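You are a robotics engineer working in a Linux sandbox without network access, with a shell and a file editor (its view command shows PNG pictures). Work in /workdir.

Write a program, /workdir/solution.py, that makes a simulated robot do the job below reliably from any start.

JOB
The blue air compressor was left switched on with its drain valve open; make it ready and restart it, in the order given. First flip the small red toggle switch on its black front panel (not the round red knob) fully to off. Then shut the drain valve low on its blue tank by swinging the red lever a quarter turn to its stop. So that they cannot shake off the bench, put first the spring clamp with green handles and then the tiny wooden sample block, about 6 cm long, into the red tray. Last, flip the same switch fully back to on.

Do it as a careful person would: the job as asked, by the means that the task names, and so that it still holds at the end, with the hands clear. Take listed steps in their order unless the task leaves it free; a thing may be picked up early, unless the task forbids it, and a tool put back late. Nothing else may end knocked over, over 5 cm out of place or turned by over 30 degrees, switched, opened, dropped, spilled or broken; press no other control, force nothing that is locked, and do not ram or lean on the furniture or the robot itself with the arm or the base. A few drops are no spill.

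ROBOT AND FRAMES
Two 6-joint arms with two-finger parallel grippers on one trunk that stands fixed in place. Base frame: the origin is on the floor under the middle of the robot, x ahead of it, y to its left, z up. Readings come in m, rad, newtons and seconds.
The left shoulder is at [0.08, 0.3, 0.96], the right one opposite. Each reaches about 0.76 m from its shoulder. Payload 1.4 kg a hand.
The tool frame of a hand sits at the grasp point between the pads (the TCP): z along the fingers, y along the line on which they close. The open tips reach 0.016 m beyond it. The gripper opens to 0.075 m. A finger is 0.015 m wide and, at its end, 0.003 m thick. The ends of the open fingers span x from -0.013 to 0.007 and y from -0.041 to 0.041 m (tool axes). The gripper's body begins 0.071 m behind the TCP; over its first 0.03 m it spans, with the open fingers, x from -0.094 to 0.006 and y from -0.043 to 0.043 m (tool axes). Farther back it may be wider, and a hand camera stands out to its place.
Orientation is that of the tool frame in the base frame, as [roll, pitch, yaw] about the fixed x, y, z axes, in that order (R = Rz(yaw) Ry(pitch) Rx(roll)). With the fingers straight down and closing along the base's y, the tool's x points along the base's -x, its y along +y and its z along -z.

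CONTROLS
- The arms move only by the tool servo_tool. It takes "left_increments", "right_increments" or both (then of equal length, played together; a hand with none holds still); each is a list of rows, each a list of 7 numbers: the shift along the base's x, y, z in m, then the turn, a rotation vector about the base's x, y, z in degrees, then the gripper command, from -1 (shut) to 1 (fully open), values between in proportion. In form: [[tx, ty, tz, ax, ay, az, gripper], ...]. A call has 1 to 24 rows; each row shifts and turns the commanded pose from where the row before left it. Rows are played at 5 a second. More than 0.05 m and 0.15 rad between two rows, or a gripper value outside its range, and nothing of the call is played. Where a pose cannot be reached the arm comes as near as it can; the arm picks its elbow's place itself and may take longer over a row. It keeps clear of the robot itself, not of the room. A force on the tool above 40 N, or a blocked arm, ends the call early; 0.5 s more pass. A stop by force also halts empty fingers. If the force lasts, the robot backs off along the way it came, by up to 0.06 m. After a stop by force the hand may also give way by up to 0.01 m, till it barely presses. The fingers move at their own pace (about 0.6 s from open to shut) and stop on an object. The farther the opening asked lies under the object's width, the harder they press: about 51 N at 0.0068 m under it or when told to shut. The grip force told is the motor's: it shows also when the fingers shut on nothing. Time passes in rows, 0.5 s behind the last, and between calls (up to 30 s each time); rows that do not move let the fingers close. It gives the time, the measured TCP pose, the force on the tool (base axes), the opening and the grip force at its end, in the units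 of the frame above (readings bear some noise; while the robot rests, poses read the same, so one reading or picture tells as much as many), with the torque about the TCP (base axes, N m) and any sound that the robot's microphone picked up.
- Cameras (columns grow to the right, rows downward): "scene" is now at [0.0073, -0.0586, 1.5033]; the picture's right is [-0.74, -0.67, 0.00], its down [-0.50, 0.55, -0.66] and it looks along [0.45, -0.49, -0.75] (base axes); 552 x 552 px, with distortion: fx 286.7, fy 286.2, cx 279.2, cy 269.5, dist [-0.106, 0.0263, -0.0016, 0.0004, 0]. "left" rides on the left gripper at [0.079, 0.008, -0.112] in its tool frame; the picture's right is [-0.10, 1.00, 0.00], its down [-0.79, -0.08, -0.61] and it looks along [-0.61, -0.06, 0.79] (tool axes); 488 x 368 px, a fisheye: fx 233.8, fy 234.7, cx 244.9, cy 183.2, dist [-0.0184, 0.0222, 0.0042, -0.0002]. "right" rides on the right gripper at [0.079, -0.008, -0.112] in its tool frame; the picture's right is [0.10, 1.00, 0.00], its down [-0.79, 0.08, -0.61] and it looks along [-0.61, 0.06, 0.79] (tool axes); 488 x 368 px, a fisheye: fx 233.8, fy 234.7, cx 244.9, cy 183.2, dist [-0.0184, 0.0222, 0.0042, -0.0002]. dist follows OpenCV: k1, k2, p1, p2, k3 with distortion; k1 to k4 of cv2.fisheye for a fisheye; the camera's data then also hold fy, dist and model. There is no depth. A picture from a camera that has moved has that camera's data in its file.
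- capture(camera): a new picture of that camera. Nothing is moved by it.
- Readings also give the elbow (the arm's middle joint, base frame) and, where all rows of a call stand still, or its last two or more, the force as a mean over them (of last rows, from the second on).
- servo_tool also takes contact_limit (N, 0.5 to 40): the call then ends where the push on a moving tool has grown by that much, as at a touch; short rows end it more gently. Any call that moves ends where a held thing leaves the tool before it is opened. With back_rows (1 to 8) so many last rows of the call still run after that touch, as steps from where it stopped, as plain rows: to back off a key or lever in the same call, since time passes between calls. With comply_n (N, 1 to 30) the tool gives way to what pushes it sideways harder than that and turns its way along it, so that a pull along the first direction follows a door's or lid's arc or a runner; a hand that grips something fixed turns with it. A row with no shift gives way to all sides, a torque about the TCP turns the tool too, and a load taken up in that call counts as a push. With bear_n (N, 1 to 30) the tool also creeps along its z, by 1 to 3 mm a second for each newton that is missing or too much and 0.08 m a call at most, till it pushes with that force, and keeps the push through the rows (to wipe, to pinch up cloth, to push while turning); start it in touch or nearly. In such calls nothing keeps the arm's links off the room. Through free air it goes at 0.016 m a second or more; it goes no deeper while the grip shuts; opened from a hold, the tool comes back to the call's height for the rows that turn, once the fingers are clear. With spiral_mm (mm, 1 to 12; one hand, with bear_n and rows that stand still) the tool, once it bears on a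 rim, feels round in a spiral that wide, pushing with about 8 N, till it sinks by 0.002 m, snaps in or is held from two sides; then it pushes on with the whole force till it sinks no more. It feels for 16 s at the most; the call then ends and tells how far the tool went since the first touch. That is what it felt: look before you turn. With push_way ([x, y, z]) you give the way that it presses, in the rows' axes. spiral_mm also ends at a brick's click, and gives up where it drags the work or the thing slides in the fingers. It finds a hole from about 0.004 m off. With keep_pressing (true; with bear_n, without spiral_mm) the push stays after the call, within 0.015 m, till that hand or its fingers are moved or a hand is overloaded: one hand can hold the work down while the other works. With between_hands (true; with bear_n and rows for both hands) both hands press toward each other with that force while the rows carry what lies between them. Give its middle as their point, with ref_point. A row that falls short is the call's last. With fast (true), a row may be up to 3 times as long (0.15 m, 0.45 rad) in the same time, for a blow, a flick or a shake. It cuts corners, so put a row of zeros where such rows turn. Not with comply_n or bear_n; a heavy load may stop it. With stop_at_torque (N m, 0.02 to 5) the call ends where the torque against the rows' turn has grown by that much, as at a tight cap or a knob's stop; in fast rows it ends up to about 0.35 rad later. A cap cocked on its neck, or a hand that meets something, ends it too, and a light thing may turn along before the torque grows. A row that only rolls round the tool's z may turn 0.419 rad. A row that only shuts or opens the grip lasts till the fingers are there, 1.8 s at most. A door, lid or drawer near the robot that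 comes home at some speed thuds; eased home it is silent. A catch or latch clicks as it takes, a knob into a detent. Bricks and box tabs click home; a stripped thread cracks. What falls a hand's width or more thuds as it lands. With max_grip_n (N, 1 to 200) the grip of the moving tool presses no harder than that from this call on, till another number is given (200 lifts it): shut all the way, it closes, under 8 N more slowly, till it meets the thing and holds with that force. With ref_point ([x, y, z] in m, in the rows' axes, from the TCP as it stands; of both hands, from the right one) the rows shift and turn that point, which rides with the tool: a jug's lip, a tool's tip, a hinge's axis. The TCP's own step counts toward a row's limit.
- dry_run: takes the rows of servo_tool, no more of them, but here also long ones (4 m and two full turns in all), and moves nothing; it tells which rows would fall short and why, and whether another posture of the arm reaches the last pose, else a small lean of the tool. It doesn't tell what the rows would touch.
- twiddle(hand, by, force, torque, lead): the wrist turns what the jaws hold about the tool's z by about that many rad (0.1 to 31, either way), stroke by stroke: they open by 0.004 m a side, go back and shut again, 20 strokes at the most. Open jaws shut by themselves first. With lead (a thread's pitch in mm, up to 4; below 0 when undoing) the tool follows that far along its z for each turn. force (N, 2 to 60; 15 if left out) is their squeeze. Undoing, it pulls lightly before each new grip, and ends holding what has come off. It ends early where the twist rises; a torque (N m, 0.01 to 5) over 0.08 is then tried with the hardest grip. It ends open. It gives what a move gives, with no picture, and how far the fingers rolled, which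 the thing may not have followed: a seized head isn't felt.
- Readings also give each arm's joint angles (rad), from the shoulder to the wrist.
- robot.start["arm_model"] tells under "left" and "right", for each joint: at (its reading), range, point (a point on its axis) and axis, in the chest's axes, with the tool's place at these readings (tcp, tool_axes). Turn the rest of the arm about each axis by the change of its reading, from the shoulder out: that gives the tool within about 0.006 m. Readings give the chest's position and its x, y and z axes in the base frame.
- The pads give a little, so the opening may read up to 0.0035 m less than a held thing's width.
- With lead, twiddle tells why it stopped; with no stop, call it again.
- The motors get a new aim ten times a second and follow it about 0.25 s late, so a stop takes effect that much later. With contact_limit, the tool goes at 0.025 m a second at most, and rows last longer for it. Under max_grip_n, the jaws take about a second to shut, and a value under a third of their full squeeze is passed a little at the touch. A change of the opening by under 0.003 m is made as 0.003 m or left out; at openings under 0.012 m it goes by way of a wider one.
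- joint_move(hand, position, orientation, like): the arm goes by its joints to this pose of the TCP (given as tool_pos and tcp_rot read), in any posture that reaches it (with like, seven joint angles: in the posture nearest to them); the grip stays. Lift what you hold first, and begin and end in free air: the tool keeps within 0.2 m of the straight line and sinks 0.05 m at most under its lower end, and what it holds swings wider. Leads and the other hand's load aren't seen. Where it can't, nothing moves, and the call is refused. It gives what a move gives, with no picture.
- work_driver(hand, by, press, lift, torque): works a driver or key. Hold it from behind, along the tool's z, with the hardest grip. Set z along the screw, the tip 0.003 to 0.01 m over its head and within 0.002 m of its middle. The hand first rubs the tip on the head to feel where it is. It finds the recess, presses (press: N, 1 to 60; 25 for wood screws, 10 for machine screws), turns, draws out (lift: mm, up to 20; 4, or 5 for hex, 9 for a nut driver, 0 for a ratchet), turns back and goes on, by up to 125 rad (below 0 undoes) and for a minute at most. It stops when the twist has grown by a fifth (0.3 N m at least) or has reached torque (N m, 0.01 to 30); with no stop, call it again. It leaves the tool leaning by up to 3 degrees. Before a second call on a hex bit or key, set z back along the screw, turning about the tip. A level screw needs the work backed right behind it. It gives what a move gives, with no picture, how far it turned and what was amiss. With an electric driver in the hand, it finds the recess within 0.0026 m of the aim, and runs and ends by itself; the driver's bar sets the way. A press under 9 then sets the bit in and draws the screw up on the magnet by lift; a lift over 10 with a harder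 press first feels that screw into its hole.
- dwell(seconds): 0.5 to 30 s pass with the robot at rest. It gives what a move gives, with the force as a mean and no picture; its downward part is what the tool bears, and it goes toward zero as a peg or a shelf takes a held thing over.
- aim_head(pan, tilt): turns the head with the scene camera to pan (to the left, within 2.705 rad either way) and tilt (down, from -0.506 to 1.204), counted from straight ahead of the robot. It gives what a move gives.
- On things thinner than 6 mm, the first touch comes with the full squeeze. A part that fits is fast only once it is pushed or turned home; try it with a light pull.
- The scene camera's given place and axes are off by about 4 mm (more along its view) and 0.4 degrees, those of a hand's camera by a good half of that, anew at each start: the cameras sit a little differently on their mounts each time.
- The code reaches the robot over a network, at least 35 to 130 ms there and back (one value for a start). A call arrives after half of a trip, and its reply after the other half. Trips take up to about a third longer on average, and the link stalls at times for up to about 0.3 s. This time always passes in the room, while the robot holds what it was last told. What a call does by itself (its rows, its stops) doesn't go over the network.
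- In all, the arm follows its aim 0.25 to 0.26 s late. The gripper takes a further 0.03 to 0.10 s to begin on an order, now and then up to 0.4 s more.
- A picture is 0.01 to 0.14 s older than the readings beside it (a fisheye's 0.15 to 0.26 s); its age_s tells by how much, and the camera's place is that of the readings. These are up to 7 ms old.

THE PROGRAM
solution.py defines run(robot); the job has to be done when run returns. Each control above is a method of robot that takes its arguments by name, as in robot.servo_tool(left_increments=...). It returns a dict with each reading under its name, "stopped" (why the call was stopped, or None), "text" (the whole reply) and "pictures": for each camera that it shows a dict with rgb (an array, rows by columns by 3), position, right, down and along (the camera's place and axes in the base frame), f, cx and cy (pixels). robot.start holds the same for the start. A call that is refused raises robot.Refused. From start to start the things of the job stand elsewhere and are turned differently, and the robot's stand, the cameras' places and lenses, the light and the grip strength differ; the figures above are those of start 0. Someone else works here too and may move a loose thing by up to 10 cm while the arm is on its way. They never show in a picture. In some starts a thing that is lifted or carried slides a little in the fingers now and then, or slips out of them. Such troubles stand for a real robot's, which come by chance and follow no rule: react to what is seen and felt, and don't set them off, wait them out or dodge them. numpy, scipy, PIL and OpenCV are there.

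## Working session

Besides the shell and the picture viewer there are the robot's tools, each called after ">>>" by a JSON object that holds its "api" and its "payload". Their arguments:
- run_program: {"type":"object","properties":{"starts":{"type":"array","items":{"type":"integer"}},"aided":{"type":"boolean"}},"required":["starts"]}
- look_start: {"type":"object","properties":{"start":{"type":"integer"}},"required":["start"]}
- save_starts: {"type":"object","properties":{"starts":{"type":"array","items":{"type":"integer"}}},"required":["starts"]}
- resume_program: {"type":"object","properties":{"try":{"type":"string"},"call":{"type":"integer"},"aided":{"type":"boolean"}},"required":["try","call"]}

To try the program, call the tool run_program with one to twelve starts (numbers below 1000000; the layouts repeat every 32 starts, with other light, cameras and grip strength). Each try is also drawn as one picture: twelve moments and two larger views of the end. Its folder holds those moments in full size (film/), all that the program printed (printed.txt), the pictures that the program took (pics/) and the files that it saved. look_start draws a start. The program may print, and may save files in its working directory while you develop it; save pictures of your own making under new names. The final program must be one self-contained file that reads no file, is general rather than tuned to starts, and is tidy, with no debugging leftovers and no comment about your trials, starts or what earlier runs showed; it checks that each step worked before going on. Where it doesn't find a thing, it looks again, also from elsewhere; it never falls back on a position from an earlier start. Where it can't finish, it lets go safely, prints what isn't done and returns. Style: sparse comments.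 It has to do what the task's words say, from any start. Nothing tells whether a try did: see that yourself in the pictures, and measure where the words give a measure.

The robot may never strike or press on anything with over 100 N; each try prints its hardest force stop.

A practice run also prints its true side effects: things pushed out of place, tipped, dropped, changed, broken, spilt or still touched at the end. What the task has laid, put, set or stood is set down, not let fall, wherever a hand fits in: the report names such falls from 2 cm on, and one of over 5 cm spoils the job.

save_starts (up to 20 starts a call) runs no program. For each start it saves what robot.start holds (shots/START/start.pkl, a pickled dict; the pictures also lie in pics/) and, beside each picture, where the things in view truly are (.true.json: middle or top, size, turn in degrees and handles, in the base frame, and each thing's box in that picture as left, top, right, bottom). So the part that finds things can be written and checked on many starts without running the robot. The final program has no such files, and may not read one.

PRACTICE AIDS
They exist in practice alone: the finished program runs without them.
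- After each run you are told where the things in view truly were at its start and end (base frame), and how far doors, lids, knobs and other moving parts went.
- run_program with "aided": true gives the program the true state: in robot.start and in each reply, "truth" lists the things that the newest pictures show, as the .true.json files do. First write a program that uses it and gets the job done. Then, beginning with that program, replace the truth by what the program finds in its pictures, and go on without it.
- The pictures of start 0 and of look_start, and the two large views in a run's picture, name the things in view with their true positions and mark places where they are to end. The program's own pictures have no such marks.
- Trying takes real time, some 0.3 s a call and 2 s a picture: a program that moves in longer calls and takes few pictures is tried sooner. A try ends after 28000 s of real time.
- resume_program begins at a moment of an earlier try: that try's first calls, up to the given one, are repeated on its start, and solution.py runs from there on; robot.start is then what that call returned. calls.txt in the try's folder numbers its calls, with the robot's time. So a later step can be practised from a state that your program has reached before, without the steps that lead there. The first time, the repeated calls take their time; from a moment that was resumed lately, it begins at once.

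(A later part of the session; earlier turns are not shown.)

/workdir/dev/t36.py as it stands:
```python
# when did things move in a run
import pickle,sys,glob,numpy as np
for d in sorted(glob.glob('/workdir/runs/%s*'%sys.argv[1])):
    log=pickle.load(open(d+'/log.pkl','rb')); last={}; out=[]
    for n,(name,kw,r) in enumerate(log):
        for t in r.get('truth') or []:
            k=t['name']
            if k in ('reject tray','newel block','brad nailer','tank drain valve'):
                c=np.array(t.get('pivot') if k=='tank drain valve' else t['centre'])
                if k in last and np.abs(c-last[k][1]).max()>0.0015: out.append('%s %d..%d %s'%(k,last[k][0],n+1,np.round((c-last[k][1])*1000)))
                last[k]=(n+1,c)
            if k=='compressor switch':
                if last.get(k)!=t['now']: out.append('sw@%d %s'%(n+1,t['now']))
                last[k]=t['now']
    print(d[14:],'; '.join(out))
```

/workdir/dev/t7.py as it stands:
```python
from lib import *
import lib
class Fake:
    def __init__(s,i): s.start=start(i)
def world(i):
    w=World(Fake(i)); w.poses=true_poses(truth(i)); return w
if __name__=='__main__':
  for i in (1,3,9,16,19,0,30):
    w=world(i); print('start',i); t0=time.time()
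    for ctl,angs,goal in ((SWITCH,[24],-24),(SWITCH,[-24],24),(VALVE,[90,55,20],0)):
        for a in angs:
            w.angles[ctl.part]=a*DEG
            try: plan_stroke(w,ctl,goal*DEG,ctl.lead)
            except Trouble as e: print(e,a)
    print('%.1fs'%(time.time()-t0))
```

```bash
cd /workdir; cat dev/parts/80_carry.py
```

```text
# Carrying: arm, hold and resting place are chosen together by what they cost in clearance and reach.

RELEASE = 0.014


class Hold(NamedTuple):
    """A hand's pose in the frame of the thing that it takes."""
    p: np.ndarray
    R: np.ndarray
    opening: float

    def at(self, pose, floor=0.0):
        turn = rot(2, pose[..., 2])
        return apply(turn, self.p) + pose * [1, 1, 0] + (BENCH + floor) * UP, turn @ self.R

    def on(self, form):
        tip = form.tip or (0, 0, 0)
        return Hold(tipping(tip) @ self.p + tip[2] * UP, tipping(tip) @ self.R, self.opening)


class Way(NamedTuple):
    """A way to hold a thing, the fingers leaning about the line on which they close. It is set down with a sideways tilt."""
    arm: Arm
    thing: Thing
    grip: Grip
    heading: float
    lean: float
    tilt: float

    def hold(self, margin=RELEASE, tilt=None):
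        opening = min(self.grip.width + margin, 0.074)
        R = rot(2, self.heading) @ rot(0, self.tilt if tilt is None else tilt) @ rot(1, self.lean) @ np.diag([-1.0, 1.0, -1.0])
        p = -R @ [-0.002, 0, 0.008]
        p[2] = -0.007 - (box((-0.01, 0.007), (-opening / 2, opening / 2), TIP[2:]) @ R[2]).min()
        return Hold(p + self.grip.middle, R, opening)

    def fits(self):
        """Whether the hand keeps clear of those parts of the thing that it does not take."""
        def gap(margin, part):
            hold = self.hold(margin, 0.0)
            return clearance(carried(hand_points(hold.opening)[part], hold.p, hold.R), self.thing.shape)
        return gap(0.028, 1) > 0.008 and gap(0.028, 0) > 0.003 and gap(0.004, 0) > -0.002

    def strain(self, world, hold, poses, floor=0.0, leeway=0.0):
        """How awkward it is to come down on the thing at these poses."""
        q, spare = self.arm.solve(*hold.at(poses, floor))
        cost, fine = np.full(len(q), np.inf), spare > 0.04
        if fine.any():
            column = self.arm.raised(q[fine, None], np.array([0, 0.025, 0.06, HOVER]))
            fingers, rest, height = np.min(self.arm.gaps(column, hold.opening, world.poses, [self.thing.name]), -1)
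            fingers, rest = fingers + leeway, rest + leeway
            cost[fine] = np.where((fingers > 0.001) & (rest > 0.005) & (height > 0.012), 0, np.inf)
            cost[fine] += 3 * short(fingers, 0.015) + 3 * short(rest, 0.028) + 8 * short(rest, 0.017)
            cost[fine] += short(height, 0.04) + short(spare[fine], 0.25)
        return cost

    def joints(self, world, hold, pose, height=0.0):
        return self.arm.raised(self.arm.solve(*hold.at(pose, world.floor(pose)))[0], height)

    def holding(self):
        return self.arm.width > 0.003 and abs(self.arm.width + 0.002 - self.grip.width) < 0.008

    def dislike(self):
        """Upright fingers are best, and a camera low over the bench sees little."""
        hold = self.hold()
        camera = hold.p + hold.R @ self.arm.camera.p
        return self.grip.dislike + self.lean ** 2 + 3 * abs(self.tilt) + 6 * short(camera[2], 0.09)

    def pick(self, world):
        """The cost and the hold for taking the thing where it lies; after setbacks, less clearance will do."""
        pose, leeway, options = world.poses[self.thing.name], 0.002 * min(world.setbacks, 2), []
        for margin, tilt in itertools.product((0.028, 0.016), [tilt for tilt in self.grip.tilts if tilt * self.tilt >= 0]):
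            hold = self.hold(margin, tilt).on(world.forms[self.thing.name])
            away = np.abs(self.joints(world, hold, pose, HOVER) - self.arm.q).max()
            cost = 3 * abs(tilt) + self.dislike() + 2 * short(hold.opening - self.grip.width, 0.028) + 0.25 * min(away, 0.8)
            options.append((cost + self.strain(world, hold, pose[None], world.floor(pose), leeway)[0], hold))
        return min(options, key=lambda option: option[0])

    def landings(self, world, poses, costs):
        """The most promising of these resting places, no two nearly the same, with their full costs."""
        hold = self.hold()
        p, R = hold.at(poses)
        spare = self.arm.solve(p, R)[1]
        fine = np.flatnonzero((spare > 0.04) & np.isfinite(costs))
        gap = distance(carried(np.vstack(hand_points(hold.opening))[::3], p[fine], R[fine]), world.poses,
                       [self.thing.name, 'compressor']).min(1)
        guess = (costs + short(spare, 0.25))[fine] + 4 * short(gap, 0.02)
        order = fine[distinct(poses[fine], np.where(gap > 0, guess, np.inf), 60)]
        return poses[order], costs[order] + self.strain(world, hold, poses[order])


def distinct(poses, costs, count):
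    """Indices of the cheapest poses, of those that are nearly the same only one."""
    order = np.argsort(costs)[:np.isfinite(costs).sum()]
    first = np.unique(np.round(poses[order] / [0.02, 0.02, 0.6]), axis=0, return_index=True)[1]
    return order[np.sort(first)[:count]]


def ways(world, thing):
    options = [Way(arm, thing, grip, grip.heading + flip, lean * DEG, 0.0)
               for arm, grip, flip, lean in itertools.product(world.arms, thing.grips, (0, np.pi), range(-48, 49, 8))]
    return [way._replace(tilt=tilt) for way in options if way.fits() for tilt in (way.grip.tilts if thing is CLAMP else [0.0])]


def footprints(world, thing, places, step):
    """Poses of a thing at these places, how far each is from other things, and the points that it covers."""
    tray = world.poses['tray']
    poses = np.array([(*place, tray[2] + yaw) for place in places for yaw in np.arange(0, 2 * np.pi, step)])
    corners = np.unique(np.vstack([np.vstack([c, (c + c.mean(0)) / 2]) for _, c in thing.shape]) * [1, 1, 0], axis=0)
    points = carried(corners + (BENCH + 0.01) * UP, poses * [1, 1, 0], rot(2, poses[:, 2]))
    return poses, distance(points, world.poses, [thing.name]).min(1), points


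def tightness(gap):
    return 8 * short(gap, 0.022) + 10 * short(gap, 0.012)


def tray_places(world, thing):
    tray = world.poses['tray']
    poses, gap, points = footprints(world, thing, grid(0.1, 0.0075) @ rot(2, tray[2])[:2, :2].T + tray[:2], 15 * DEG)
    keep = world.in_tray(points).all(1) & (gap > 0.003)
    poses, costs = poses[keep], tightness(gap[keep])
    if thing.name == 'clamp':  # it has to leave room for the block
        following = world.forms.get('block', FORMS['block'][0])
        free, wanted, worth = tray_places(world, following), [], []
        for way in ways(world, following._replace(grips=following.grips[:2])):
            places, prices = way.landings(world, *free)
            wanted.append(places * [1, 1, 0] + np.outer(places[:, 2] % np.pi, UP))
            worth.append(prices + (min(way.pick(world)[0], 2.5) if 'block' in world.poses else 0))
        wanted, worth = np.vstack(wanted), np.concatenate(worth)
        best = distinct(wanted, worth, 400)
        points = carried(lattice(following.shape[0][1] * [1, 1, 0.5]) + BENCH * UP, wanted[best] * [1, 1, 0], rot(2, wanted[best, 2]))
        costs += [np.min(worth[best] + tightness(distance(points, {'clamp': pose}).min(1)), initial=15) for pose in poses]
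    return poses, costs


def plan_carry(world, name, may_relay):
    """The way to hold a thing, and a place on the bench if it first has to be put nearer."""
    thing = world.forms[name].level()
    free, options = tray_places(world, thing), ways(world, thing)
    taking = np.array([way.pick(world)[0] for way in options])
    laying = np.array([way.landings(world, *free)[1].min(initial=np.inf) for way in options])
    if laying.min() == np.inf and name == 'block' and 'clamp' in world.poses:
        return plan_carry(world, 'clamp', False)  # to make room
    k = (taking + laying).argmin()
    best = taking[k] + laying[k], k, None
    if may_relay and best[0] > laying.min() + 3:
        area = placed(box(np.arange(-0.36, -0.17, 0.02), np.arange(-0.17, 0.08, 0.024), (0,)), world.poses['compressor'])
        poses, gap, points = footprints(world, thing, area[:, :2], 20 * DEG)
        gap = np.minimum(gap, world.from_edge(points).min(1) - 0.01)
        keep = (gap > 0.025) & ~world.in_tray(points).any(1)
        poses = poses[keep]
        rest = laying + [way.dislike() for way in options]
        onward = np.min([options[j].strain(world, options[j].hold(0.028, 0.0), poses) + rest[j]
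                         for j in rest.argsort()[:12]], 0) + short(gap[keep], 0.05) + 2
        for k in taking.argsort()[:12]:
            places, costs = options[k].landings(world, poses, onward)
            if taking[k] + costs.min(initial=np.inf) < best[0]:
                best = taking[k] + costs.min(), k, places[costs.argmin()]
    cost, k, relay = best
    if cost == np.inf:
        world.confirm(name)
        raise Trouble('the %s is out of reach' % name)
    trace('carry', name, options[k].arm.side, 'cost %.2f pick %.2f lay %.2f (best %.2f) lean %.0f tilt %.0f width %.3f ' % (cost, taking[k], laying[k], laying.min(), options[k].lean / DEG, options[k].tilt / DEG, options[k].grip.width), 'RELAY' * (relay is not None))  # dev
    return options[k], relay


def differs(a, b):
    return np.hypot(*(a - b)[:2]) > 0.015 or abs(wrap(a[2] - b[2])) > 0.15


def take(world, way):
    """Comes down on a thing, looking at it from two heights, and lifts it. False if it has to be planned anew."""
    arm, name = way.arm, way.thing.name
    world.employ(arm)
    limit, near, misses = way.pick(world)[0] + 1.5 + world.setbacks, False, 0
    for _ in range(7):
        (cost, hold), form, before = way.pick(world), world.forms[name], world.poses[name]
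        if cost > limit or form.level() is not way.thing:
            return False
        arm.set_grip(hold.opening)
        if near:
            arm.travel(way.joints(world, hold, before, 0.04), world.poses, within=0.004)
        else:
            arm.travel(arm.vantage(way.joints(world, hold, before), at_pose(form.shape, before), world.poses), world.poses)
        seen = world.look_down(arm, world.looks_of(name), before)
        if not seen and not near:
            world.confirm(name)
            return False
        misses, same = misses + (not seen), not differs(before, world.poses[name])
        if near and same and (seen or misses > 1):
            break
        near = seen and same
    else:
        return False
    (cost, hold), form = way.pick(world), world.forms[name]
    if cost > limit or form.level() is not way.thing:
        return False
    pose = world.poses.pop(name)
    world.handled.add(name)
    world.laid.discard(name)
    arm.set_grip(hold.opening)
    arm.go(way.joints(world, hold._replace(p=hold.p + 0.025 * UP), pose), within=0.002)
    if descend(arm, way.joints(world, hold, pose), 0.012):
        arm.go(way.joints(world, hold, pose), step=0.012, within=0.002)
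        arm.play([arm.read])
        arm.open_to(0.0, max_grip_n=200)
    trace('gripped', name, arm.width, np.round((arm.pose()[0] - hold.at(pose)[0]) * 1000), arm.force)  # dev
    if not way.holding():
        arm.open_to(hold.opening)
        arm.go(arm.raised(arm.q, HOVER))
        return False
    arm.load, arm.origin = [(corners - hold.p) @ hold.R for _, corners in form.shape], arm.q
    arm.go(arm.raised(arm.q, HOVER), step=0.02)
    trace('lifted', name, arm.width)  # dev
    return way.holding()


def descend(arm, q, slack):
    """Lowers a hand gently. False if it comes to rest on something on the way."""
    return arm.go(q, step=0.015) and arm.pose()[0][2] < arm.chain.fk(q)[0][2] + slack


def berth(world, way, like=None):
    """The best pose in the tray for the held thing: of equal ones that most like a former choice, and none that failed."""
    poses, costs = way.landings(world, *tray_places(world, way.thing))
    if costs.min(initial=np.inf) == np.inf:
        raise Trouble('no room for the %s in the tray' % way.thing.name)

    def apart(pose):
        return np.linalg.norm((poses - pose)[:, :2], axis=1) + 0.1 * np.abs(wrap(poses[:, 2] - pose[2]))
    costs += sum(5 * short(apart(pose), 0.05) for pose in world.failed[way.thing.name])
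    costs += 0 if like is None else 3 * apart(like)
    trace('berth', np.round(poses[costs.argmin()] - world.poses['tray'], 3), '%.2f' % costs.min())  # dev
    return poses[costs.argmin()]


def approach(world, way):
    """Brings the held thing over the tray, and settles on a pose there by a look from the hand."""
    arm, pose = way.arm, berth(world, way)
    for _ in range(3):
        tray, before = world.poses['tray'], pose
        arm.travel(arm.vantage(way.joints(world, way.hold(), pose), at_pose(TRAY.shape, tray), world.poses), world.poses)
        seen = world.look_down(arm, [TRAY], tray)
        if not seen and not world.spot(world.overview(tray[:2]), [TRAY], 0.6):
            raise Trouble('the tray is not where it was')
        if way.thing.name == 'block' and 'clamp' in world.poses:
            world.look_down(arm, [world.forms['clamp']], world.poses['clamp'], 0.03)
        pose = berth(world, way, pose)
        if seen and not differs(tray, world.poses['tray']) and abs(wrap(pose[2] - before[2])) < 0.6:
            break
    return pose


def lay(world, way, relay):
    """Sets the held thing down in the tray or at the relay place, and looks where it has come to lie."""
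    arm, hold, name = way.arm, way.hold(), way.thing.name
    pose = approach(world, way) if relay is None else relay
    arm.travel(way.joints(world, hold, pose, 0.08), world.poses, within=0.003)
    if not way.holding():
        raise Trouble('the %s slipped' % name)
    above, down = (way.joints(world, hold, pose, height) for height in (0.025, -0.005))
    slack = min(0.018 + 0.004 * len(world.failed[name]), 0.03)
    if not (descend(arm, above, slack) and arm.go(above, within=0.003) and descend(arm, down, slack + 0.005)):
        trace('NOT DOWN', np.round((arm.pose()[0] - hold.at(pose, world.floor(pose))[0]) * 1000), arm.force)  # dev
        arm.go(arm.raised(arm.q, 0.06), step=0.02)
        world.failed[name].append(pose)
        raise Trouble('the %s did not get down' % name)
    trace('down', arm.width, np.round((arm.pose()[0] - hold.at(pose, world.floor(pose))[0]) * 1000), arm.force)  # dev
    arm.open_to(hold.opening)
    arm.load, down = [], arm.q
    world.laid.add(name)
    world.forms[name] = way.thing
    arm.go(arm.raised(down, 0.08), step=0.02)
    arm.travel(arm.vantage(down, at_pose(way.thing.shape, pose), world.poses), world.poses)
    if not world.look_down(arm, world.looks_of(name), pose):
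        world.look_over(name, pose)
    if world.forms[name].tip:
        world.failed[name].append(pose)


def let_go(world):
    """Whatever still hangs in a hand is set down where it was taken."""
    for arm in world.arms:
        if arm.load and arm.width > 0.003:
            arm.travel(arm.raised(arm.origin, HOVER), world.poses)
            arm.go(arm.raised(arm.origin, 0.025), arm.origin, step=0.015, within=0.003)
            arm.open_to(min(arm.width + RELEASE, 0.075))
            arm.go(arm.raised(arm.q, HOVER))
        arm.load = []


def locate(world, name):
    """Finds a thing with the head camera, else with the hand cameras from all over the work place."""
    world.employ(None)
    world.poses.pop(name, None)
    for turn in (0.0, 0.35, -0.35):
        world.employ(None)
        view = world.overview(rot(2, turn)[:2, :2] @ world.centre)
        world.get_bearings(view)
        for other in FORMS.keys() - {name}:
            world.spot(view, world.looks_of(other), 0.8)
        if world.spot(view, world.looks_of(name), min(0.62 + 0.06 * len(world.refuted), 0.8), world.refuted):
            if not world.in_tray(world.poses[name]) or world.confirm(name):
                return
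    places = list(placed(box((-0.32, -0.16), (0.0, -0.19, 0.19), (0,)), world.poses['compressor']))
    places.insert(0 if name in world.handled else len(places), world.poses['tray'])
    if not any(world.look_over(name, np.r_[place[:2], 0.0]) for place in places):
        world.handled.add(name)
        raise Trouble('the %s was not found' % name)


def stowed(world, name):
    """Whether a thing has been set down in the tray, not fallen into it, and lies there without leaning."""
    if name not in world.poses:
        locate(world, name)
    corners = placed(world.forms[name].corners(), world.poses[name])
    if world.mended[name] > 5:  # it cannot be taken up again, and has to stay as it is
        return world.in_tray(corners.mean(0))
    return name in world.laid and not world.forms[name].tip and world.in_tray(corners, 0.01).all()


def put_in_tray(world, *names):
    """Sees to it that these things lie in the tray, one after the other."""
    world.refuted, relays = [], 0
    locate(world, names[-1])
    for _ in range(14):
        name = next((name for name in names if not stowed(world, name)), None)
        if name is None:
            return
        world.mended[name] += world.in_tray(world.poses[name])
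        try:
            way, relay = plan_carry(world, name, relays < 2)
            if take(world, way):
                lay(world, way, relay)
                relays, world.setbacks = relays + (relay is not None), 0
                continue
        except Trouble as trouble:
            print('Trying again:', trouble)
        world.setbacks += 1
        let_go(world)
    raise Trouble('the %s did not get into the tray' % names[-1])
```

```bash
cd /workdir; cat dev/tr.sh; dev/tr.sh 030_start152 | cut -c1-230 | head -80; cat dev/t62.py
```

```text
#!/bin/bash
# tr.sh run [from to]: short trace
f=$(ls -d /workdir/runs/$1* | head -1)/trace.txt
if [ -n "$2" ]; then awk -F'[][ ]+' -v a=$2 -v b=$3 '$2>=a && $2<=b' $f | grep -v capture | cut -c1-175
else grep -v ' go \|capture\|travel\|twist' $f | sed 's/ \[ *-\?[0-9]*\.\( \+-\?[0-9]*\.\)\{5\}\] dp/ dp/' | cut -c1-150; fi
[ 10  19.5] spot tray [0.88 0.73 0.   0.  ] off -4 6 -0
[ 10  19.5] spot timber [0.74 0.74 0.   0.  ] off -2 9 1
[ 10  19.5] spot timber [0. 0. 0. 0.] 
[ 10  19.5] spot clamp [0.89 0.   0.   0.  ] off -5 4 0
[ 10  19.5] spot block [1. 1. 0. 0.] off -4 4 0
[ 10  19.5] stroke switch left from 24: cost 1.37 ypr [ -5.  -2. -85.] sw 0 lead 26 turn 11 open 0.037 gaps [ 2. 52. 76.]
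[ 14  38.8] panel left dp [ 2.  4. -7.] angles [27.7 88.5] true 23.9 90.0 [ 1.   1.   0.9  1.   0.9 -0.   0.7] [1. 1.]
[ 17  41.1] panel left dp [ 1.  3. -8.] angles [28.9 90.5] true 23.9 90.0 [ 1.   1.   0.8  1.  -0.   0.6  0.6] [1. 1.]
[ 22  47.5] pinched 0.0074 force [-5.2  2.3 -0.1]
[ 27  52.4]    ! servo_tool {'heard': 'click'} None
[ 28  54.0] pressed [-1. 37. 27. 85. -2. 13.] [-5.3  3.9  3.7]
[ 33  59.5] panel left dp [ 2.  4. -9.] angles [-24.3  89.9] true -24.0 90.0 [0.9 1.  0.8 1.  0.9 0.4 0.7] [1. 1.]
[ 33  59.5] stroke valve right from 90: cost 4.83 ypr [   0.   12. -100.] sw 1 lead 80 turn 46 open 0.073 gaps [ 4. 10. 13.]
[ 39  76.4] panel right dp [-2.  7. 14.] angles [-23.9  89.5] true -24.0 90.0 [0.8 1.  0.9 0.9 1.  0.5 0.4] [1. 1.]
[ 42  78.9] panel right dp [-0.  8. 13.] angles [-23.6  89.5] true -24.0 90.0 [0.8 1.  1.  0.8 0.9 0.4 0.3] [1. 1.]
[ 43  81.4] stroke valve left from 90: cost 5.27 ypr [ -10.    8. -100.] sw 0 lead 81 turn 29 open 0.073 gaps [ 5. 12.  8.]
[ 49  97.7] panel left dp [ 4.  7. -7.] angles [-27.8  90.4] true -24.0 90.0 [0.9 1.  0.9 0.9 1.  0.8 0.6] [1. 1.]
[ 53 101.0] panel left dp [ 4.  7. -8.] angles [-29.3  90.4] true -24.0 90.0 [0.9 1.  1.  0.6 0.9 0.9 0.6] [1. 1.]
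[ 58 107.6] pinched 0.0528 force [-0.9  1.   1. ]
[ 69 119.8] panel left dp [ 2.  5. -7.] angles [-26.7  67.2] true -24.0 67.1 [0.9 1.  0.9 0.9 1.  0.8 0.6] [1. 1.]
[ 69 119.8] stroke valve left from 67: cost 4.18 ypr [-10.   8. -94.] sw 0 lead 65 turn 11 open 0.072 gaps [ 6. 16. 15.]
[ 72 123.2] panel left dp [ 2.  5. -7.] angles [-27.4  66.6] true -24.0 67.1 [0.9 1.  0.9 0.9 0.9 0.8 0.6] [1. 1.]
[ 76 126.5] panel left dp [ 2.  5. -8.] angles [-26.9  65.8] true -24.0 67.1 [0.9 1.  1.  0.5 0.8 0.8 0.6] [1. 1.]
[ 82 135.1] pinched 0.0518 force [-9.4  3.6  2. ]
[ 90 143.7] panel left dp [ 1.  4. -8.] angles [-27.8  55.2] true -24.0 56.9 [0.9 1.  0.9 0.8 0.8 0.9 0.6] [1. 1.]
[ 90 143.7] stroke valve left from 55: cost 3.86 ypr [-10.   8. -94.] sw 0 lead 53 turn 11 open 0.069 gaps [ 6. 14. 14.]
[ 93 147.0] panel left dp [ 2.  6. -6.] angles [-27.8  56.1] true -24.0 56.9 [0.9 1.  0.9 0.8 0.9 0.9 0.6] [1. 1.]
[ 97 150.3] panel left dp [ 1.  4. -8.] angles [-26.4  55.7] true -24.0 56.9 [0.8 1.  1.  0.5 0.8 0.8 0.6] [1. 1.]
[105 161.2] pinched 0.0218 force [-2.   1.4 -0.5]
[113 169.4] panel left dp [ 1.  4. -8.] angles [-29.7  20.5] true -24.0 21.1 [1.  1.  1.  0.6 0.9 0.8 0.6] [1. 1.]
[113 169.4] TROUBLE Traceback (most recent call last):
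  File "solution.py", line 1632, in run
    action(world, *arguments)
    ~~~~~~^^^^^^^^^^^^^^^^^^^
  File "solution.py", line 1222, in set_control
    arm, opening, axis, places, axes = plan_stroke(world, control, goal, most_lead, blocked)
                                       ~~~~~~~~~~~^^^^^^^^^^^^^^^^^^^^^^^^^^^^^^^^^^^^^^^^^^
  File "solution.py", line 1198, in plan_stroke
    raise Trouble('the %s is out of reach' % control.name)
<run_path>.Trouble: the valve is out of reach

[121 183.1] spot tray [0.87 0.   0.   0.  ] off -4 7 -0
[121 183.1] spot timber [0. 0. 0. 0.] 
[121 183.1] spot timber [0. 0. 0. 0.] 
[121 183.1] spot clamp [0.89 0.   0.   0.  ] off -4 4 0
[121 183.1] spot block [1.   1.   0.97 0.94] off -4 4 -0
[121 183.1] TROUBLE Traceback (most recent call last):
  File "solution.py", line 1632, in run
    action(world, *arguments)
    ~~~~~~^^^^^^^^^^^^^^^^^^^
  File "solution.py", line 1222, in set_control
    arm, opening, axis, places, axes = plan_stroke(world, control, goal, most_lead, blocked)
                                       ~~~~~~~~~~~^^^^^^^^^^^^^^^^^^^^^^^^^^^^^^^^^^^^^^^^^^
  File "solution.py", line 1198, in plan_stroke
    raise Trouble('the %s is out of reach' % control.name)
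<run_path>.Trouble: the valve is out of reach

[127 197.8] spot tray [0.87 0.   0.   0.  ] off -4 7 -0
[127 197.8] spot timber [0. 0. 0. 0.] 
[127 197.8] spot timber [0. 0. 0. 0.] 
[127 197.8] spot clamp [0.89 0.   0.   0.  ] off -4 4 0
[127 197.8] spot block [1.   1.   0.97 0.97] off -4 4 -0
[127 197.8] TROUBLE Traceback (most recent call last):
  File "solution.py", line 1632, in run
    action(world, *arguments)
    ~~~~~~^^^^^^^^^^^^^^^^^^^
  File "solution.py", line 1222, in set_control
    arm, opening, axis, places, axes = plan_stroke(world, control, goal, most_lead, blocked)
                                       ~~~~~~~~~~~^^^^^^^^^^^^^^^^^^^^^^^^^^^^^^^^^^^^^^^^^^
  File "solution.py", line 1198, in plan_stroke
    raise Trouble('the %s is out of reach' % control.name)
<run_path>.Trouble: the valve is out of reach

[133 212.7] spot tray [0.88 0.   0.   0.  ] off -4 7 -0
[133 212.7] spot timber [0.74 0.74 0.   0.  ] off -1 9 1
[133 212.7] spot timber [0. 0. 0. 0.] 
[133 212.7] spot clamp [0.89 0.   0.   0.  ] off -4 4 0
[133 212.7] spot block [1.   1.   0.97 0.97] off -4 4 -0
[133 212.7] TROUBLE Traceback (most recent call last):
  File "solution.py", line 1632, in run
# valve stroke sequences over layouts
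from t10 import *
for i in eval(sys.argv[1]):
    w=setup(i); out=[]; lib.trace=lambda *x,**k: out.append(x[0]); t0=time.time()
    for ang in (90,75,60,45,30,12,2):
        w.angles=np.array((-SWITCH_THROW,ang*DEG))
        try:
            plan_stroke(w,VALVE,0,VALVE.lead,[]); s=out[-1]; m=s.split(); ypr=','.join(x[:-1] for x in s.split('[')[1].split(']')[0].split())
            out[-1]='%s %s t%s g%s'%(m[2][0],ypr,m[m.index('turn')+1],'/'.join(x[:-1] for x in s.split('[')[2].split(']')[0].split()))
        except Trouble: out.append('XXX')
    print(i,' | '.join(out),'%.1f'%((time.time()-t0)/7),flush=True)
```

```bash
cd /workdir; dev/tr.sh 030_start136 | cut -c1-230 | head -70; cat /tmp/g.py; cat dev/harness.py
```

```text
[ 11  21.6] spot tray [1. 0. 0. 0.] off -1 -1 0
[ 11  21.6] spot timber [0.96 0.96 0.   0.  ] off -3 -0 1
[ 11  21.6] spot clamp [0.92 0.   0.   0.  ] off -4 0 -0
[ 11  21.6] spot block [0.92 0.92 0.   0.  ] off -2 -2 -1
[ 11  21.6] stroke switch left from 24: cost 1.02 ypr [  0.   2. -90.] sw 0 lead 22 turn 17 open 0.036 gaps [ 3. 43. 62.]
[ 15  39.8] panel left dp [-5. -3. 17.] angles [31.7 88. ] true 23.9 90.0 [1.  1.  1.  1.  1.  0.4 0.7] [1. 1.]
[ 18  42.3] panel left dp [-4. -4. 16.] angles [30.8 88.5] true 23.9 90.0 [1.  1.  0.9 1.  0.  0.6 0.6] [1. 1.]
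[ 23  48.5] pinched 0.007 force [-5.1  2.1  2. ]
[ 28  53.2]    ! servo_tool {'heard': 'click'} None
[ 30  55.7] pressed [ -2.  41.  25. 107.  -3.  15.] [-12.2   6.9   5.2]
[ 35  61.5] panel left dp [-3. -3. 15.] angles [-22.8  88.2] true -24.0 90.0 [1.  1.  1.  1.  1.  0.6 0.7] [1. 1.]
[ 35  61.5] stroke valve left from 88: cost 4.58 ypr [  -5.   12. -100.] sw 0 lead 79 turn 34 open 0.073 gaps [ 4. 14. 13.]
[ 38  66.5] panel left dp [-1. -6. 15.] angles [-24.4  89.9] true -24.0 90.0 [0.9 1.  0.9 0.9 1.  0.5 0.7] [1. 1.]
[ 41  68.8] panel left dp [-1. -6. 15.] angles [-27.9  90. ] true -24.0 90.0 [1.  1.  1.  0.6 0.8 0.8 0.6] [1. 1.]
[ 46  75.4] pinched 0.0526 force [ 2.2 -1.2  0.1]
[ 58  88.6] panel left dp [-0. -5. 15.] angles [-25.1  60.7] true -24.0 61.1 [1.  1.  0.9 0.9 0.9 0.7 0.7] [1. 1.]
[ 58  88.6] stroke valve left from 61: cost 3.70 ypr [-10.  12. -94.] sw 0 lead 59 turn 23 open 0.071 gaps [ 3. 18. 19.]
[ 61  91.8] panel left dp [-0. -5. 14.] angles [-27.6  59.4] true -24.0 61.1 [1.  1.  0.9 0.9 0.9 0.7 0.6] [1. 1.]
[ 64  94.0] panel left dp [ 1. -4. 15.] angles [-29.7  59.8] true -24.0 61.1 [0.9 1.  1.  0.6 0.7 0.8 0.6] [1. 1.]
[ 69 101.2] pinched 0.0199 force [ 1.1 -1.4 -0.5]
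[ 79 111.8] panel left dp [ 1. -4. 15.] angles [-26.5  -0.4] true -24.0 -0.0 [1.  1.  1.  0.9 0.9 0.8 0.6] [1.  0.9]
[ 84 121.7] spot tray [1. 0. 0. 0.] off -1 -1 -0
[ 84 121.7] spot block [0.98 0.97 0.   0.  ] off -1 -2 0
[ 84 121.7] spot clamp [0.92 0.   0.   0.  ] off -4 0 -0
[ 84 121.7] carry clamp left cost 3.79 pick 0.22 lay inf (best 0.75) lean -8 tilt 0 width 0.041  RELAY
[ 87 138.0] look clamp left 1.01 []  marks 6 dp [ 2. -3. 14.] change [ 7. -3. -0.] off 3 -3 -0
[ 90 141.4] look clamp left 0.96 []  marks 0 dp [  7. -10.   3.] change [ 4. -4. -0.] off 7 -7 -0
[ 96 148.0] gripped clamp 0.0694 [ 8. -3. 15.] [-12.1   4.7  -1.8]
[102 156.4] spot tray [1. 0. 0. 0.] off -1 -1 -0
[102 156.4] spot block [0.97 0.97 0.   0.  ] off -1 -2 0
[102 156.4] spot clamp [0.92 0.   0.   0.  ] off -4 0 -0
[102 156.4] carry clamp left cost 3.65 pick 0.24 lay inf (best 0.62) lean -8 tilt 0 width 0.041  RELAY
[105 174.1] look clamp left 1.01 []  marks 6 dp [ 2. -1. 13.] change [ 7. -1. -1.] off 3 -1 -1
[108 177.6] look clamp left 0.97 []  marks 0 dp [ 8. -9.  4.] change [ 6. -6. -0.] off 9 -7 -1
[114 188.9] gripped clamp 0.0694 [11. -5. 21.] [-10.8   4.6   1.8]
[120 197.5] spot tray [1. 0. 0. 0.] off -1 -1 -0
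[120 197.5] spot block [0.97 0.97 0.97 0.  ] off -1 -2 -0
[120 197.5] spot clamp [0.92 0.9  0.   0.  ] off -4 0 -0
[120 197.5] carry clamp left cost 3.62 pick 0.25 lay inf (best 0.57) lean -8 tilt 0 width 0.041  RELAY
[123 215.3] look clamp left 1.01 []  marks 6 dp [ 1. -0. 12.] change [ 6. -0. -1.] off 3 -0 -1
[127 219.7] look clamp left 0.95 []  marks 0 dp [ 7. -8.  2.] change [ 4. -3.  0.] off 7 -3 -1
[136 232.8] gripped clamp 0.0413 [0. 0. 1.] [-1.   0.   0.3]
[137 234.6] lifted clamp 0.0413
[142 243.1] down 0.0413 [-0.  0. -1.] [-5.8  3.6  1.1]
[147 248.0] look clamp left 1.02 []  marks 6 dp [ 7. -6.  8.] change [-1. -3. -1.] off 11 2 -0
[147 248.0] carry clamp right cost 1.59 pick 0.80 lay 0.78 (best 0.76) lean -8 tilt -11 width 0.041  
[152 265.8] look clamp right 1.10 []  marks 5 dp [-0.  5.  5.] change [-6.  1.  1.] off 5 3 1
[155 268.6] look clamp right 1.11 []  marks 0 dp [1. 6. 1.] change [1. 1. 0.] off 6 4 1
[160 274.5] gripped clamp 0.0413 [ 0. -0.  0.] [3.3 3.1 1.6]
[161 276.3] lifted clamp 0.0413
[161 276.3] berth [0.022 0.001 3.665] 0.92
[164 283.1] look tray right 1.15 []  marks 5 dp [2. 6. 1.] change [7. 4. 1.] off 6 3 1
[164 283.1] berth [0.022 0.001 3.403] 1.19
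[170 294.1] down 0.0413 [-1. -0.  1.] [-0.6 -0.2  3.3]
[175 299.1] look clamp right 1.09 []  marks 6 dp [3. 2. 2.] change [ 3. -4. -1.] off 5 3 1
[179 306.9] spot tray [1. 0. 0. 0.] off -1 -1 -0
[179 306.9] spot clamp [0. 0. 0. 0.] 
[179 306.9] spot block [0.97 0.97 0.   0.  ] off -2 -2 0
[179 306.9] carry block right cost 0.69 pick 0.43 lay 0.25 (best 0.01) lean -8 tilt 0 width 0.029  
[182 341.5] look block right 1.14 []  marks 6 dp [-6.  1.  5.] change [-1. -1. -0.] off -2 -3 -0
[187 348.9] look block right 1.09 []  marks 6 dp [-5.  3.  1.] change [1. 0. 0.] off -2 -2 -0
[193 355.4] gripped block 0.0289 [0. 0. 1.] [-0.4  1.2 -0.3]
[194 357.3] lifted block 0.0289
[194 357.3] berth [-0.028 -0.061  0.   ] 0.33
[197 360.5] look tray right 1.09 []  marks 5 dp [1. 6. 0.] change [4. 4. 0.] off 3 3 0
[199 361.7] look clamp NOT SEEN 0.18
[199 361.7] berth [-0.027 -0.061  0.   ] 0.47
[203 367.3] down 0.0289 [-0.  0.  1.] [-7.  -2.   1.4]
[208 372.2] look block right 1.15 []  marks 6 dp [ 1.  5. -0.] change [ 2. -2. -0.] off 4 3 1
[208 372.2] stroke switch right from -24: cost 1.77 ypr [ 10.  -6. -85.] sw 0 lead 19 turn 17 open 0.035 gaps [ 3. 41. 99.]
import sys; sys.path.insert(0,'/workdir/dev')
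from t10 import *
run,side,a,b=sys.argv[1],sys.argv[2],int(sys.argv[3]),int(sys.argv[4]); err=np.array(eval(sys.argv[5]))/1000
log=pickle.load(open('/workdir/runs/%s/log.pkl'%run,'rb')); w=setup(int(run.split('start')[1])%32); arm=w.arms[side=='right']; arm.error=err
pose=w.poses['compressor']; F=rot(2,pose[2])
for n in range(a,b+1):
    name,kw,r=log[n-1]
    if side+'_tool_pos' not in r: continue
    arm.note(r); p,R=arm.pose()
    out=[]
    for k,part in enumerate(hand_parts(arm.width)):
        P=carried(lattice(part,0.006) if k>1 else part,p,R); g=distance(P,{'tray':w.poses['tray']}); out.append('%.0f'%(g.min()*1000))
    cam=carried(hand_parts(arm.width)[4],p,R)
    print(n,'tcp',np.round((p-[*pose[:2],BENCH])@F*1000),'ypr',np.round(Rotation.from_matrix(F.T@R@LEVEL.T).as_euler('ZYX',degrees=True)),'el %.2f'%arm.read[2],'w%.0f'%(arm.width*1000),'gaps',out,'cam',np.round((cam[cam[:,2].argmin()]-[*pose[:2],BENCH])@F*1000),len(kw.get(side+'_increments',[])))


import pickle, time
np.set_printoptions(precision=3, suppress=True, linewidth=170)
VERBOSE = 1
LIMIT = [420]
STATE = {'truth': {}, 't': 0.0, 'n': 0, 'pic': 0, 'log': []}


def trace(*a, level=1):
    line = '[%3d %5.1f] ' % (STATE['n'], STATE['t']) + ' '.join(str(x) for x in a)
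    with open('trace.txt', 'a') as f:
        f.write(line + '\n')
    if level <= VERBOSE - 1:
        print(line)


def true_poses(T):
    o = {}
    if 'tank drain valve' in T:
        v = T['tank drain valve']; yaw = np.arctan2(-v['axis'][1], -v['axis'][0]); o['compressor'] = np.r_[np.array(v['pivot'][:2]) + rot(2, yaw)[:2, :2] @ [0.005, 0.06], yaw]
    for k, n in (('tray', 'reject tray'), ('block', 'oak sample'), ('timber', 'newel block')):
        if n in T: o[k] = np.r_[T[n]['centre'][:2], T[n]['yaw'] * DEG]
    if 'spring clamp' in T:
        t = T['spring clamp']; y = t['yaw'] * DEG; o['clamp'] = np.r_[np.array(t['centre'][:2]) - rot(2, y)[:2, :2] @ [-0.0129, 0.0218], y]
    return o


def versus(name, pose):
    T = true_poses(STATE['truth'])
    if name not in T or pose is None: return np.round(pose, 3) if pose is not None else ''
    d = pose - T[name]
    return 'off %.0f %.0f %.0f' % (d[0] * 1000, d[1] * 1000, wrap(d[2], 2 * np.pi if name == 'clamp' else np.pi) / DEG)


def now(name):
    return STATE['truth'].get(name, {}).get('now')


def snap(view, shapes, tag):
    im = view.rgb[:, :, ::-1].copy()
    im[view.hidden > 0] = (im[view.hidden > 0] * 0.8 + [30, 0, 30]).astype(np.uint8)
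    for sh in shapes:
        o = Outline(view, sh, 3); uv, n = o.drawn(sh, view.project)
        for p in uv[::2]:
            if np.abs(p).max() < 2000: cv2.circle(im, tuple((p * 16).astype(int)), 10, (0, 255, 255), -1, cv2.LINE_AA, 4)
    cv2.imwrite('fit_%03d_%s.jpg' % (STATE['n'], tag), im, [cv2.IMWRITE_JPEG_QUALITY, 92])


class Spy:
    def __init__(self, robot):
        self._r, self.start, self.Refused = robot, robot.start, robot.Refused
        self._see(robot.start)

    def _see(self, r):
        for t in r.get('truth') or []: STATE['truth'][t['name']] = t
        STATE['t'] = r.get('t', STATE['t'])

    def __getattr__(self, name):
        f = getattr(self._r, name)
        def call(**kw):
            if STATE['n'] > LIMIT[0]: raise SystemExit('dev call limit')
            r = f(**kw); STATE['n'] += 1; self._see(r)
            extra = {k: v for k, v in r.items() if not (k.startswith(('left', 'right', 'chest', 'head')) or k in ('t', 'text', 'truth', 'pictures', 'stopped', 'stops so far'))}
            if extra or r.get('stopped'): trace('   !', name, extra, r.get('stopped'), level=2)
            if name == 'capture': STATE['pic'] = r
            if name == 'dwell': STATE['dwell'] = r
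            STATE['log'].append((name, {k: v for k, v in kw.items()}, {k: v for k, v in r.items() if k != 'pictures'}))
            return r
        return call


def spied(run):
    def go(robot):
        try:
            run(Spy(robot))
        finally:
            pickle.dump(STATE['log'], open('log.pkl', 'wb'))
    return go


_look_down = World.look_down


def _recorded(self, arm, forms, near, *a):
    state = dict(poses=dict(self.poses), side=arm.side, error=arm.error.copy(), load=list(arm.load), name=forms[0].name, near=near.copy(), edge=self.edge, angles=self.angles.copy(), forms={k: (v.level() is CLAMP_ON_EDGE, v.tip) for k, v in self.forms.items()}, camera=(arm.camera.p, arm.camera.R))
    out = _look_down(self, arm, forms, near, *a)
    state.update(pic={'pictures': STATE['pic']['pictures']}, dwell={k: v for k, v in STATE['dwell'].items() if k != 'pictures'}, true=true_poses(STATE['truth']), clamp=STATE['truth'].get('spring clamp'))
    pickle.dump(state, open('look_%03d.pkl' % STATE['n'], 'wb'))
    return out


World.look_down = _recorded
```

```bash
cd /workdir; dev/tr.sh 030_start136 64 80; grep -n "panel left" runs/030_start136/trace.txt | sed -n 7,9p | cut -c1-120; cd dev; python t36.py 030 | head -30
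```

```text
[ 64  94.0] panel left [ -5.  -6.  -2. -46.  -5.  46.] dp [ 1. -4. 15.] angles [-29.7  59.8] true -24.0 61.1 [0.9 1.  1.  0.6 0.7 0.8 0.6] [1. 1.]
[ 65  95.4]   go l 0 [ 0.3  0.2 -0.5] 0.4 deg moved [ -2.  32. -52.  25.  -5.  -5.] lag [  2.  11. -13.  20.  -3.  -7.]
[ 66  96.4]   go l 0 [-0.8 -1.  -0.9] 0.5 deg moved [  0.  21. -51.  46.   3.  -5.] lag [  3.  14. -10.   8.   2.  -5.]
[ 67  98.6]   go l 0 [ 0.5 -0.3 -0.2] 0.4 deg moved [  10.  121. -225.  101.    8.    3.] lag [ 3.  9.  4. -6.  3.  5.]
[ 68  99.5]   go l 0 [0.2 0.2 1.5] 0.2 deg moved [ 0. -6. 10. -8. -1.  3.] lag [  3. -17.  12. -14.   5.   4.]
[ 69 101.2] pinched 0.0199 force [ 1.1 -1.4 -0.5]
[ 70 102.1]   twist 0.026 width 0.0195 lag [ -6.  -1.   2.  -1. -14.  23.] [-21.5   9.8   0.5]
[ 71 103.1]   twist 0.035 width 0.0191 lag [ -5.  12. -13.  11.  -4.  32.] [-13.8   6.6   1.5]
[ 72 104.0]   twist 0.040 width 0.0187 lag [ -5.  17. -11.   8.   3.  37.] [-25.5  11.8   0.5]
[ 73 105.0]   twist 0.086 width 0.0195 lag [-7. 14.  2. -6.  1. 88.] [-0.4  0.4  0.5]
[ 76 109.3]   go l 0 [-2.4  1.3 -9.6] 1.0 deg moved [ -30. -279.  516. -216.  -29.  -12.] lag [ -4. -21.  -8.  -5.  -4.  -4.]
[ 77 110.7]   go l 0 [-0.1  0.5 -1.2] 0.4 deg moved [  35.  -71.  221. -279.  138. -241.] lag [  2. -21.  11. -15.   4.  -7.]
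[ 79 111.8] panel left [ -6. -11.  -7. -25.  -4.  36.] dp [ 1. -4. 15.] angles [-26.5  -0.4] true -24.0 -0.0 [1.  1.  1.  0.9 0.9 0.8 0.6] [1.  0.9]
[ 79 111.8]  travel left 3 cost 0.78 margin 0.005
61:[ 61  91.8] panel left [ -7.  -9.  -2. -37.  -5.  39.] dp [-0. -5. 14.] angles [-27.6  59.4] true -24.0 61.1 [1.  1. 
64:[ 64  94.0] panel left [ -5.  -6.  -2. -46.  -5.  46.] dp [ 1. -4. 15.] angles [-29.7  59.8] true -24.0 61.1 [0.9 1. 
77:[ 79 111.8] panel left [ -6. -11.  -7. -25.  -4.  36.] dp [ 1. -4. 15.] angles [-26.5  -0.4] true -24.0 -0.0 [1.  1. 
030_start130 sw@1 24.0; sw@3 23.9; sw@21 2.5; sw@22 -2.8; sw@23 -8.7; sw@24 -14.3; sw@26 -24.0; sw@164 -3.1; sw@165 2.1; sw@166 8.0; sw@167 13.6; sw@168 13.7; sw@169 24.0; sw@170 23.9; sw@171 24.0
030_start131 sw@1 24.0; sw@3 23.9; sw@22 2.5; sw@23 -3.1; sw@24 -8.8; sw@25 -14.3; sw@27 -24.0; reject tray 153..154 [ 0. -2.  0.]; sw@171 -3.3; sw@172 2.1; sw@173 7.7; sw@174 13.7; sw@175 13.6; sw@176 24.0; sw@177 23.8; sw@178 24.0
030_start132 sw@1 24.0; sw@3 23.9; sw@22 1.9; sw@23 -3.8; sw@24 -9.4; sw@25 -14.8; sw@26 -14.7; sw@27 -24.0; sw@162 -4.1; sw@163 1.5; sw@164 7.7; sw@165 13.5; sw@167 24.0; sw@168 23.2; sw@169 24.0
030_start134 sw@1 24.0; sw@3 23.9; sw@29 2.8; sw@30 -2.6; sw@31 -8.6; sw@32 -14.1; sw@34 -24.0; sw@191 -2.8; sw@192 2.5; sw@193 8.1; sw@194 14.0; sw@196 24.0
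030_start135 sw@1 24.0; sw@3 23.9; sw@23 2.7; sw@24 -3.2; sw@25 -9.1; sw@26 -14.8; sw@28 -24.0; sw@170 -3.0; sw@171 2.8; sw@172 8.4; sw@173 14.2; sw@175 24.0; sw@176 23.9; sw@177 24.0
030_start136 sw@1 24.0; sw@3 23.9; sw@23 1.8; sw@24 -3.7; sw@25 -9.6; sw@26 -15.2; sw@28 -24.0; reject tray 54..55 [-14.   5.   0.]; sw@220 -6.5; sw@221 -1.3; sw@222 4.0; sw@223 10.2; sw@224 9.9; sw@225 24.0; sw@226 23.0; sw@227 24.0
030_start139 sw@1 24.0; sw@3 23.9; sw@22 1.2; sw@23 -4.5; sw@24 -9.8; sw@25 -15.0; sw@27 -24.0; sw@164 -4.3; sw@165 2.0; sw@166 7.7; sw@167 13.8; sw@168 14.3; sw@169 24.0
030_start144 sw@1 24.0; sw@4 23.9; sw@22 1.9; sw@23 -3.7; sw@24 -9.3; sw@25 -15.0; sw@26 -15.1; sw@27 -24.0; sw@215 -2.8; sw@216 2.4; sw@217 8.3; sw@218 13.3; sw@219 13.4; sw@220 23.9; sw@221 23.8; sw@222 24.0
030_start152 sw@1 24.0; sw@3 23.9; sw@22 -1.1; sw@23 -6.5; sw@24 -11.7; sw@25 -11.5; sw@26 -17.1; sw@27 -23.4; sw@28 -24.0
030_start158 sw@1 24.0; sw@3 23.9; sw@22 2.2; sw@23 -3.4; sw@24 -9.0; sw@25 -14.6; sw@27 -24.0; sw@206 -1.6; sw@207 3.5; sw@208 9.4; sw@209 9.3; sw@210 24.0; sw@211 23.0; sw@212 24.0
```

```bash
cd /workdir; cat dev/t10.py; cat dev/t59.py; cat dev/ed.py; cat dev/build.py
```

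```text
from lib import *
from t7 import world
import lib
def setup(i):
    w=world(i); w.edge=-0.435; w.centre=placed(np.array([-0.26,-0.03,0]),w.poses['compressor'])[:2]
    for a in w.arms: a.read=w.rest(a)
    w.poses.setdefault('timber',np.r_[placed(np.array([-0.213,0.23,0]),w.poses['compressor'])[:2],w.poses['compressor'][2]-0.175])
    w.poses.setdefault('block',np.r_[placed(np.array([-0.33,-0.2,0]),w.poses['compressor'])[:2],0.3])
    w.forms={'clamp':CLAMP,'block':FORMS['block'][0],'tray':TRAY,'timber':TIMBER}
    return w
if __name__=='__main__':
  import lib; lib.VERB=len(sys.argv)>2; ims=[]
  for i in eval(sys.argv[1]):
    w=setup(i); t0=time.time(); out=''
    im=np.full((250,250,3),255,np.uint8); c=w.centre
    def px(P): return (np.stack([125-(P[:,1]-c[1]+0.05)*400,125-(P[:,0]-c[0])*400],-1)).astype(np.int32)
    def dr(sh,pose,col):
        for _,C in at_pose(sh,pose): cv2.polylines(im,[cv2.convexHull(px(C))],True,col)
    for n in w.forms: dr(w.forms[n].shape,w.poses[n],(0,0,255) if n=='tray' else (150,150,150))
    for n in ('clamp','block'):
      for k in range(3):
        try: way,relay=plan_carry(w,n,k<1)
        except Trouble as e: out+=str(e); break
        out+=' | %s %s pick %.1f lean %.0f/%.0f w%.0f'%(n[0],way.arm.side[0],way.pick(w)[0],way.lean/DEG,way.tilt/DEG,way.grip.width*1000)
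        if relay is None:
            ps,cs=way.landings(w,*tray_places(w,way.thing)); w.poses[n]=p=ps[cs.argmin()]
            g=footprints(w,way.thing,[p[:2]],15*DEG); j=np.abs(wrap(g[0][:,2]-p[2])).argmin()
            q=way.arm.solve(*way.hold().at(p))[0]; gp=np.min(way.arm.gaps(way.arm.raised(q[None],np.array([0,.025,.06,.1])),way.hold().opening,w.poses,[n]),-1)
            out+=' gap %.0f f %.0f r %.0f'%(g[1][j]*1000,gp[0]*1000,gp[1]*1000)
        else: w.poses[n]=relay; out+=' RELAY'
        dr(way.thing.shape,w.poses[n],(0,150,0) if relay is None else (255,0,0))
        if relay is None: break
    out+=' look %.2f'%min(a.lookout(w.poses['tray'][:2],w.poses)[0] for a in w.arms)
    print(i,out,'%.1fs'%(time.time()-t0)); cv2.putText(im,str(i),(3,14),0,0.5,(0,0,0)); ims.append(im)
  tile(ims,8,'/tmp/m%d.png'%i)
# stroke plans over layouts
from t10 import *
for i in eval(sys.argv[1]):
    w=setup(i); out=[]; lib.trace=lambda *x,**k: out.append(x[0])
    for c,ang,goal in ((SWITCH,(SWITCH_THROW,1.57),-SWITCH_THROW),(SWITCH,(-SWITCH_THROW,0),SWITCH_THROW),(VALVE,(-SWITCH_THROW,1.57),0),(VALVE,(-SWITCH_THROW,1.0),0),(VALVE,(-SWITCH_THROW,.2),0)):
        w.angles=np.array(ang)
        try:
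            arm,op,ax,p,R=plan_stroke(w,c,goal,c.lead,[]); m=out[-1].split(); out[-1]='%s %s sp%.2f t%s %s'%(m[2][0],m[6],arm.solve(p,R)[0][:,2].min(),m[m.index('turn')+1],out[-1].split('gaps')[1])
        except Trouble: out.append('XXX')
    print(i,' | '.join(out),flush=True)
def sub(p,a,b,n=1):
    p='/workdir/dev/parts/'+p+'.py'
    s=open(p).read(); assert s.count(a)==n,(p,a,s.count(a)); open(p,'w').write(s.replace(a,b))
import sys,glob,re
src=''.join(open(f).read() for f in sorted(glob.glob('/workdir/dev/parts/*.py')))
if sys.argv[1:]==['final']:
    src=''.join(l for l in src.splitlines(True) if not l.rstrip().endswith('# dev'))
else:
    src+=open('/workdir/dev/harness.py').read()
    for f in sys.argv[1:]: src+='\n\n'+open(f).read()
    src+='\n\nrun = spied(run)\n'
open('/workdir/solution.py','w').write(src); compile(src,'solution.py','exec'); print(len(src.splitlines()),'lines')
```

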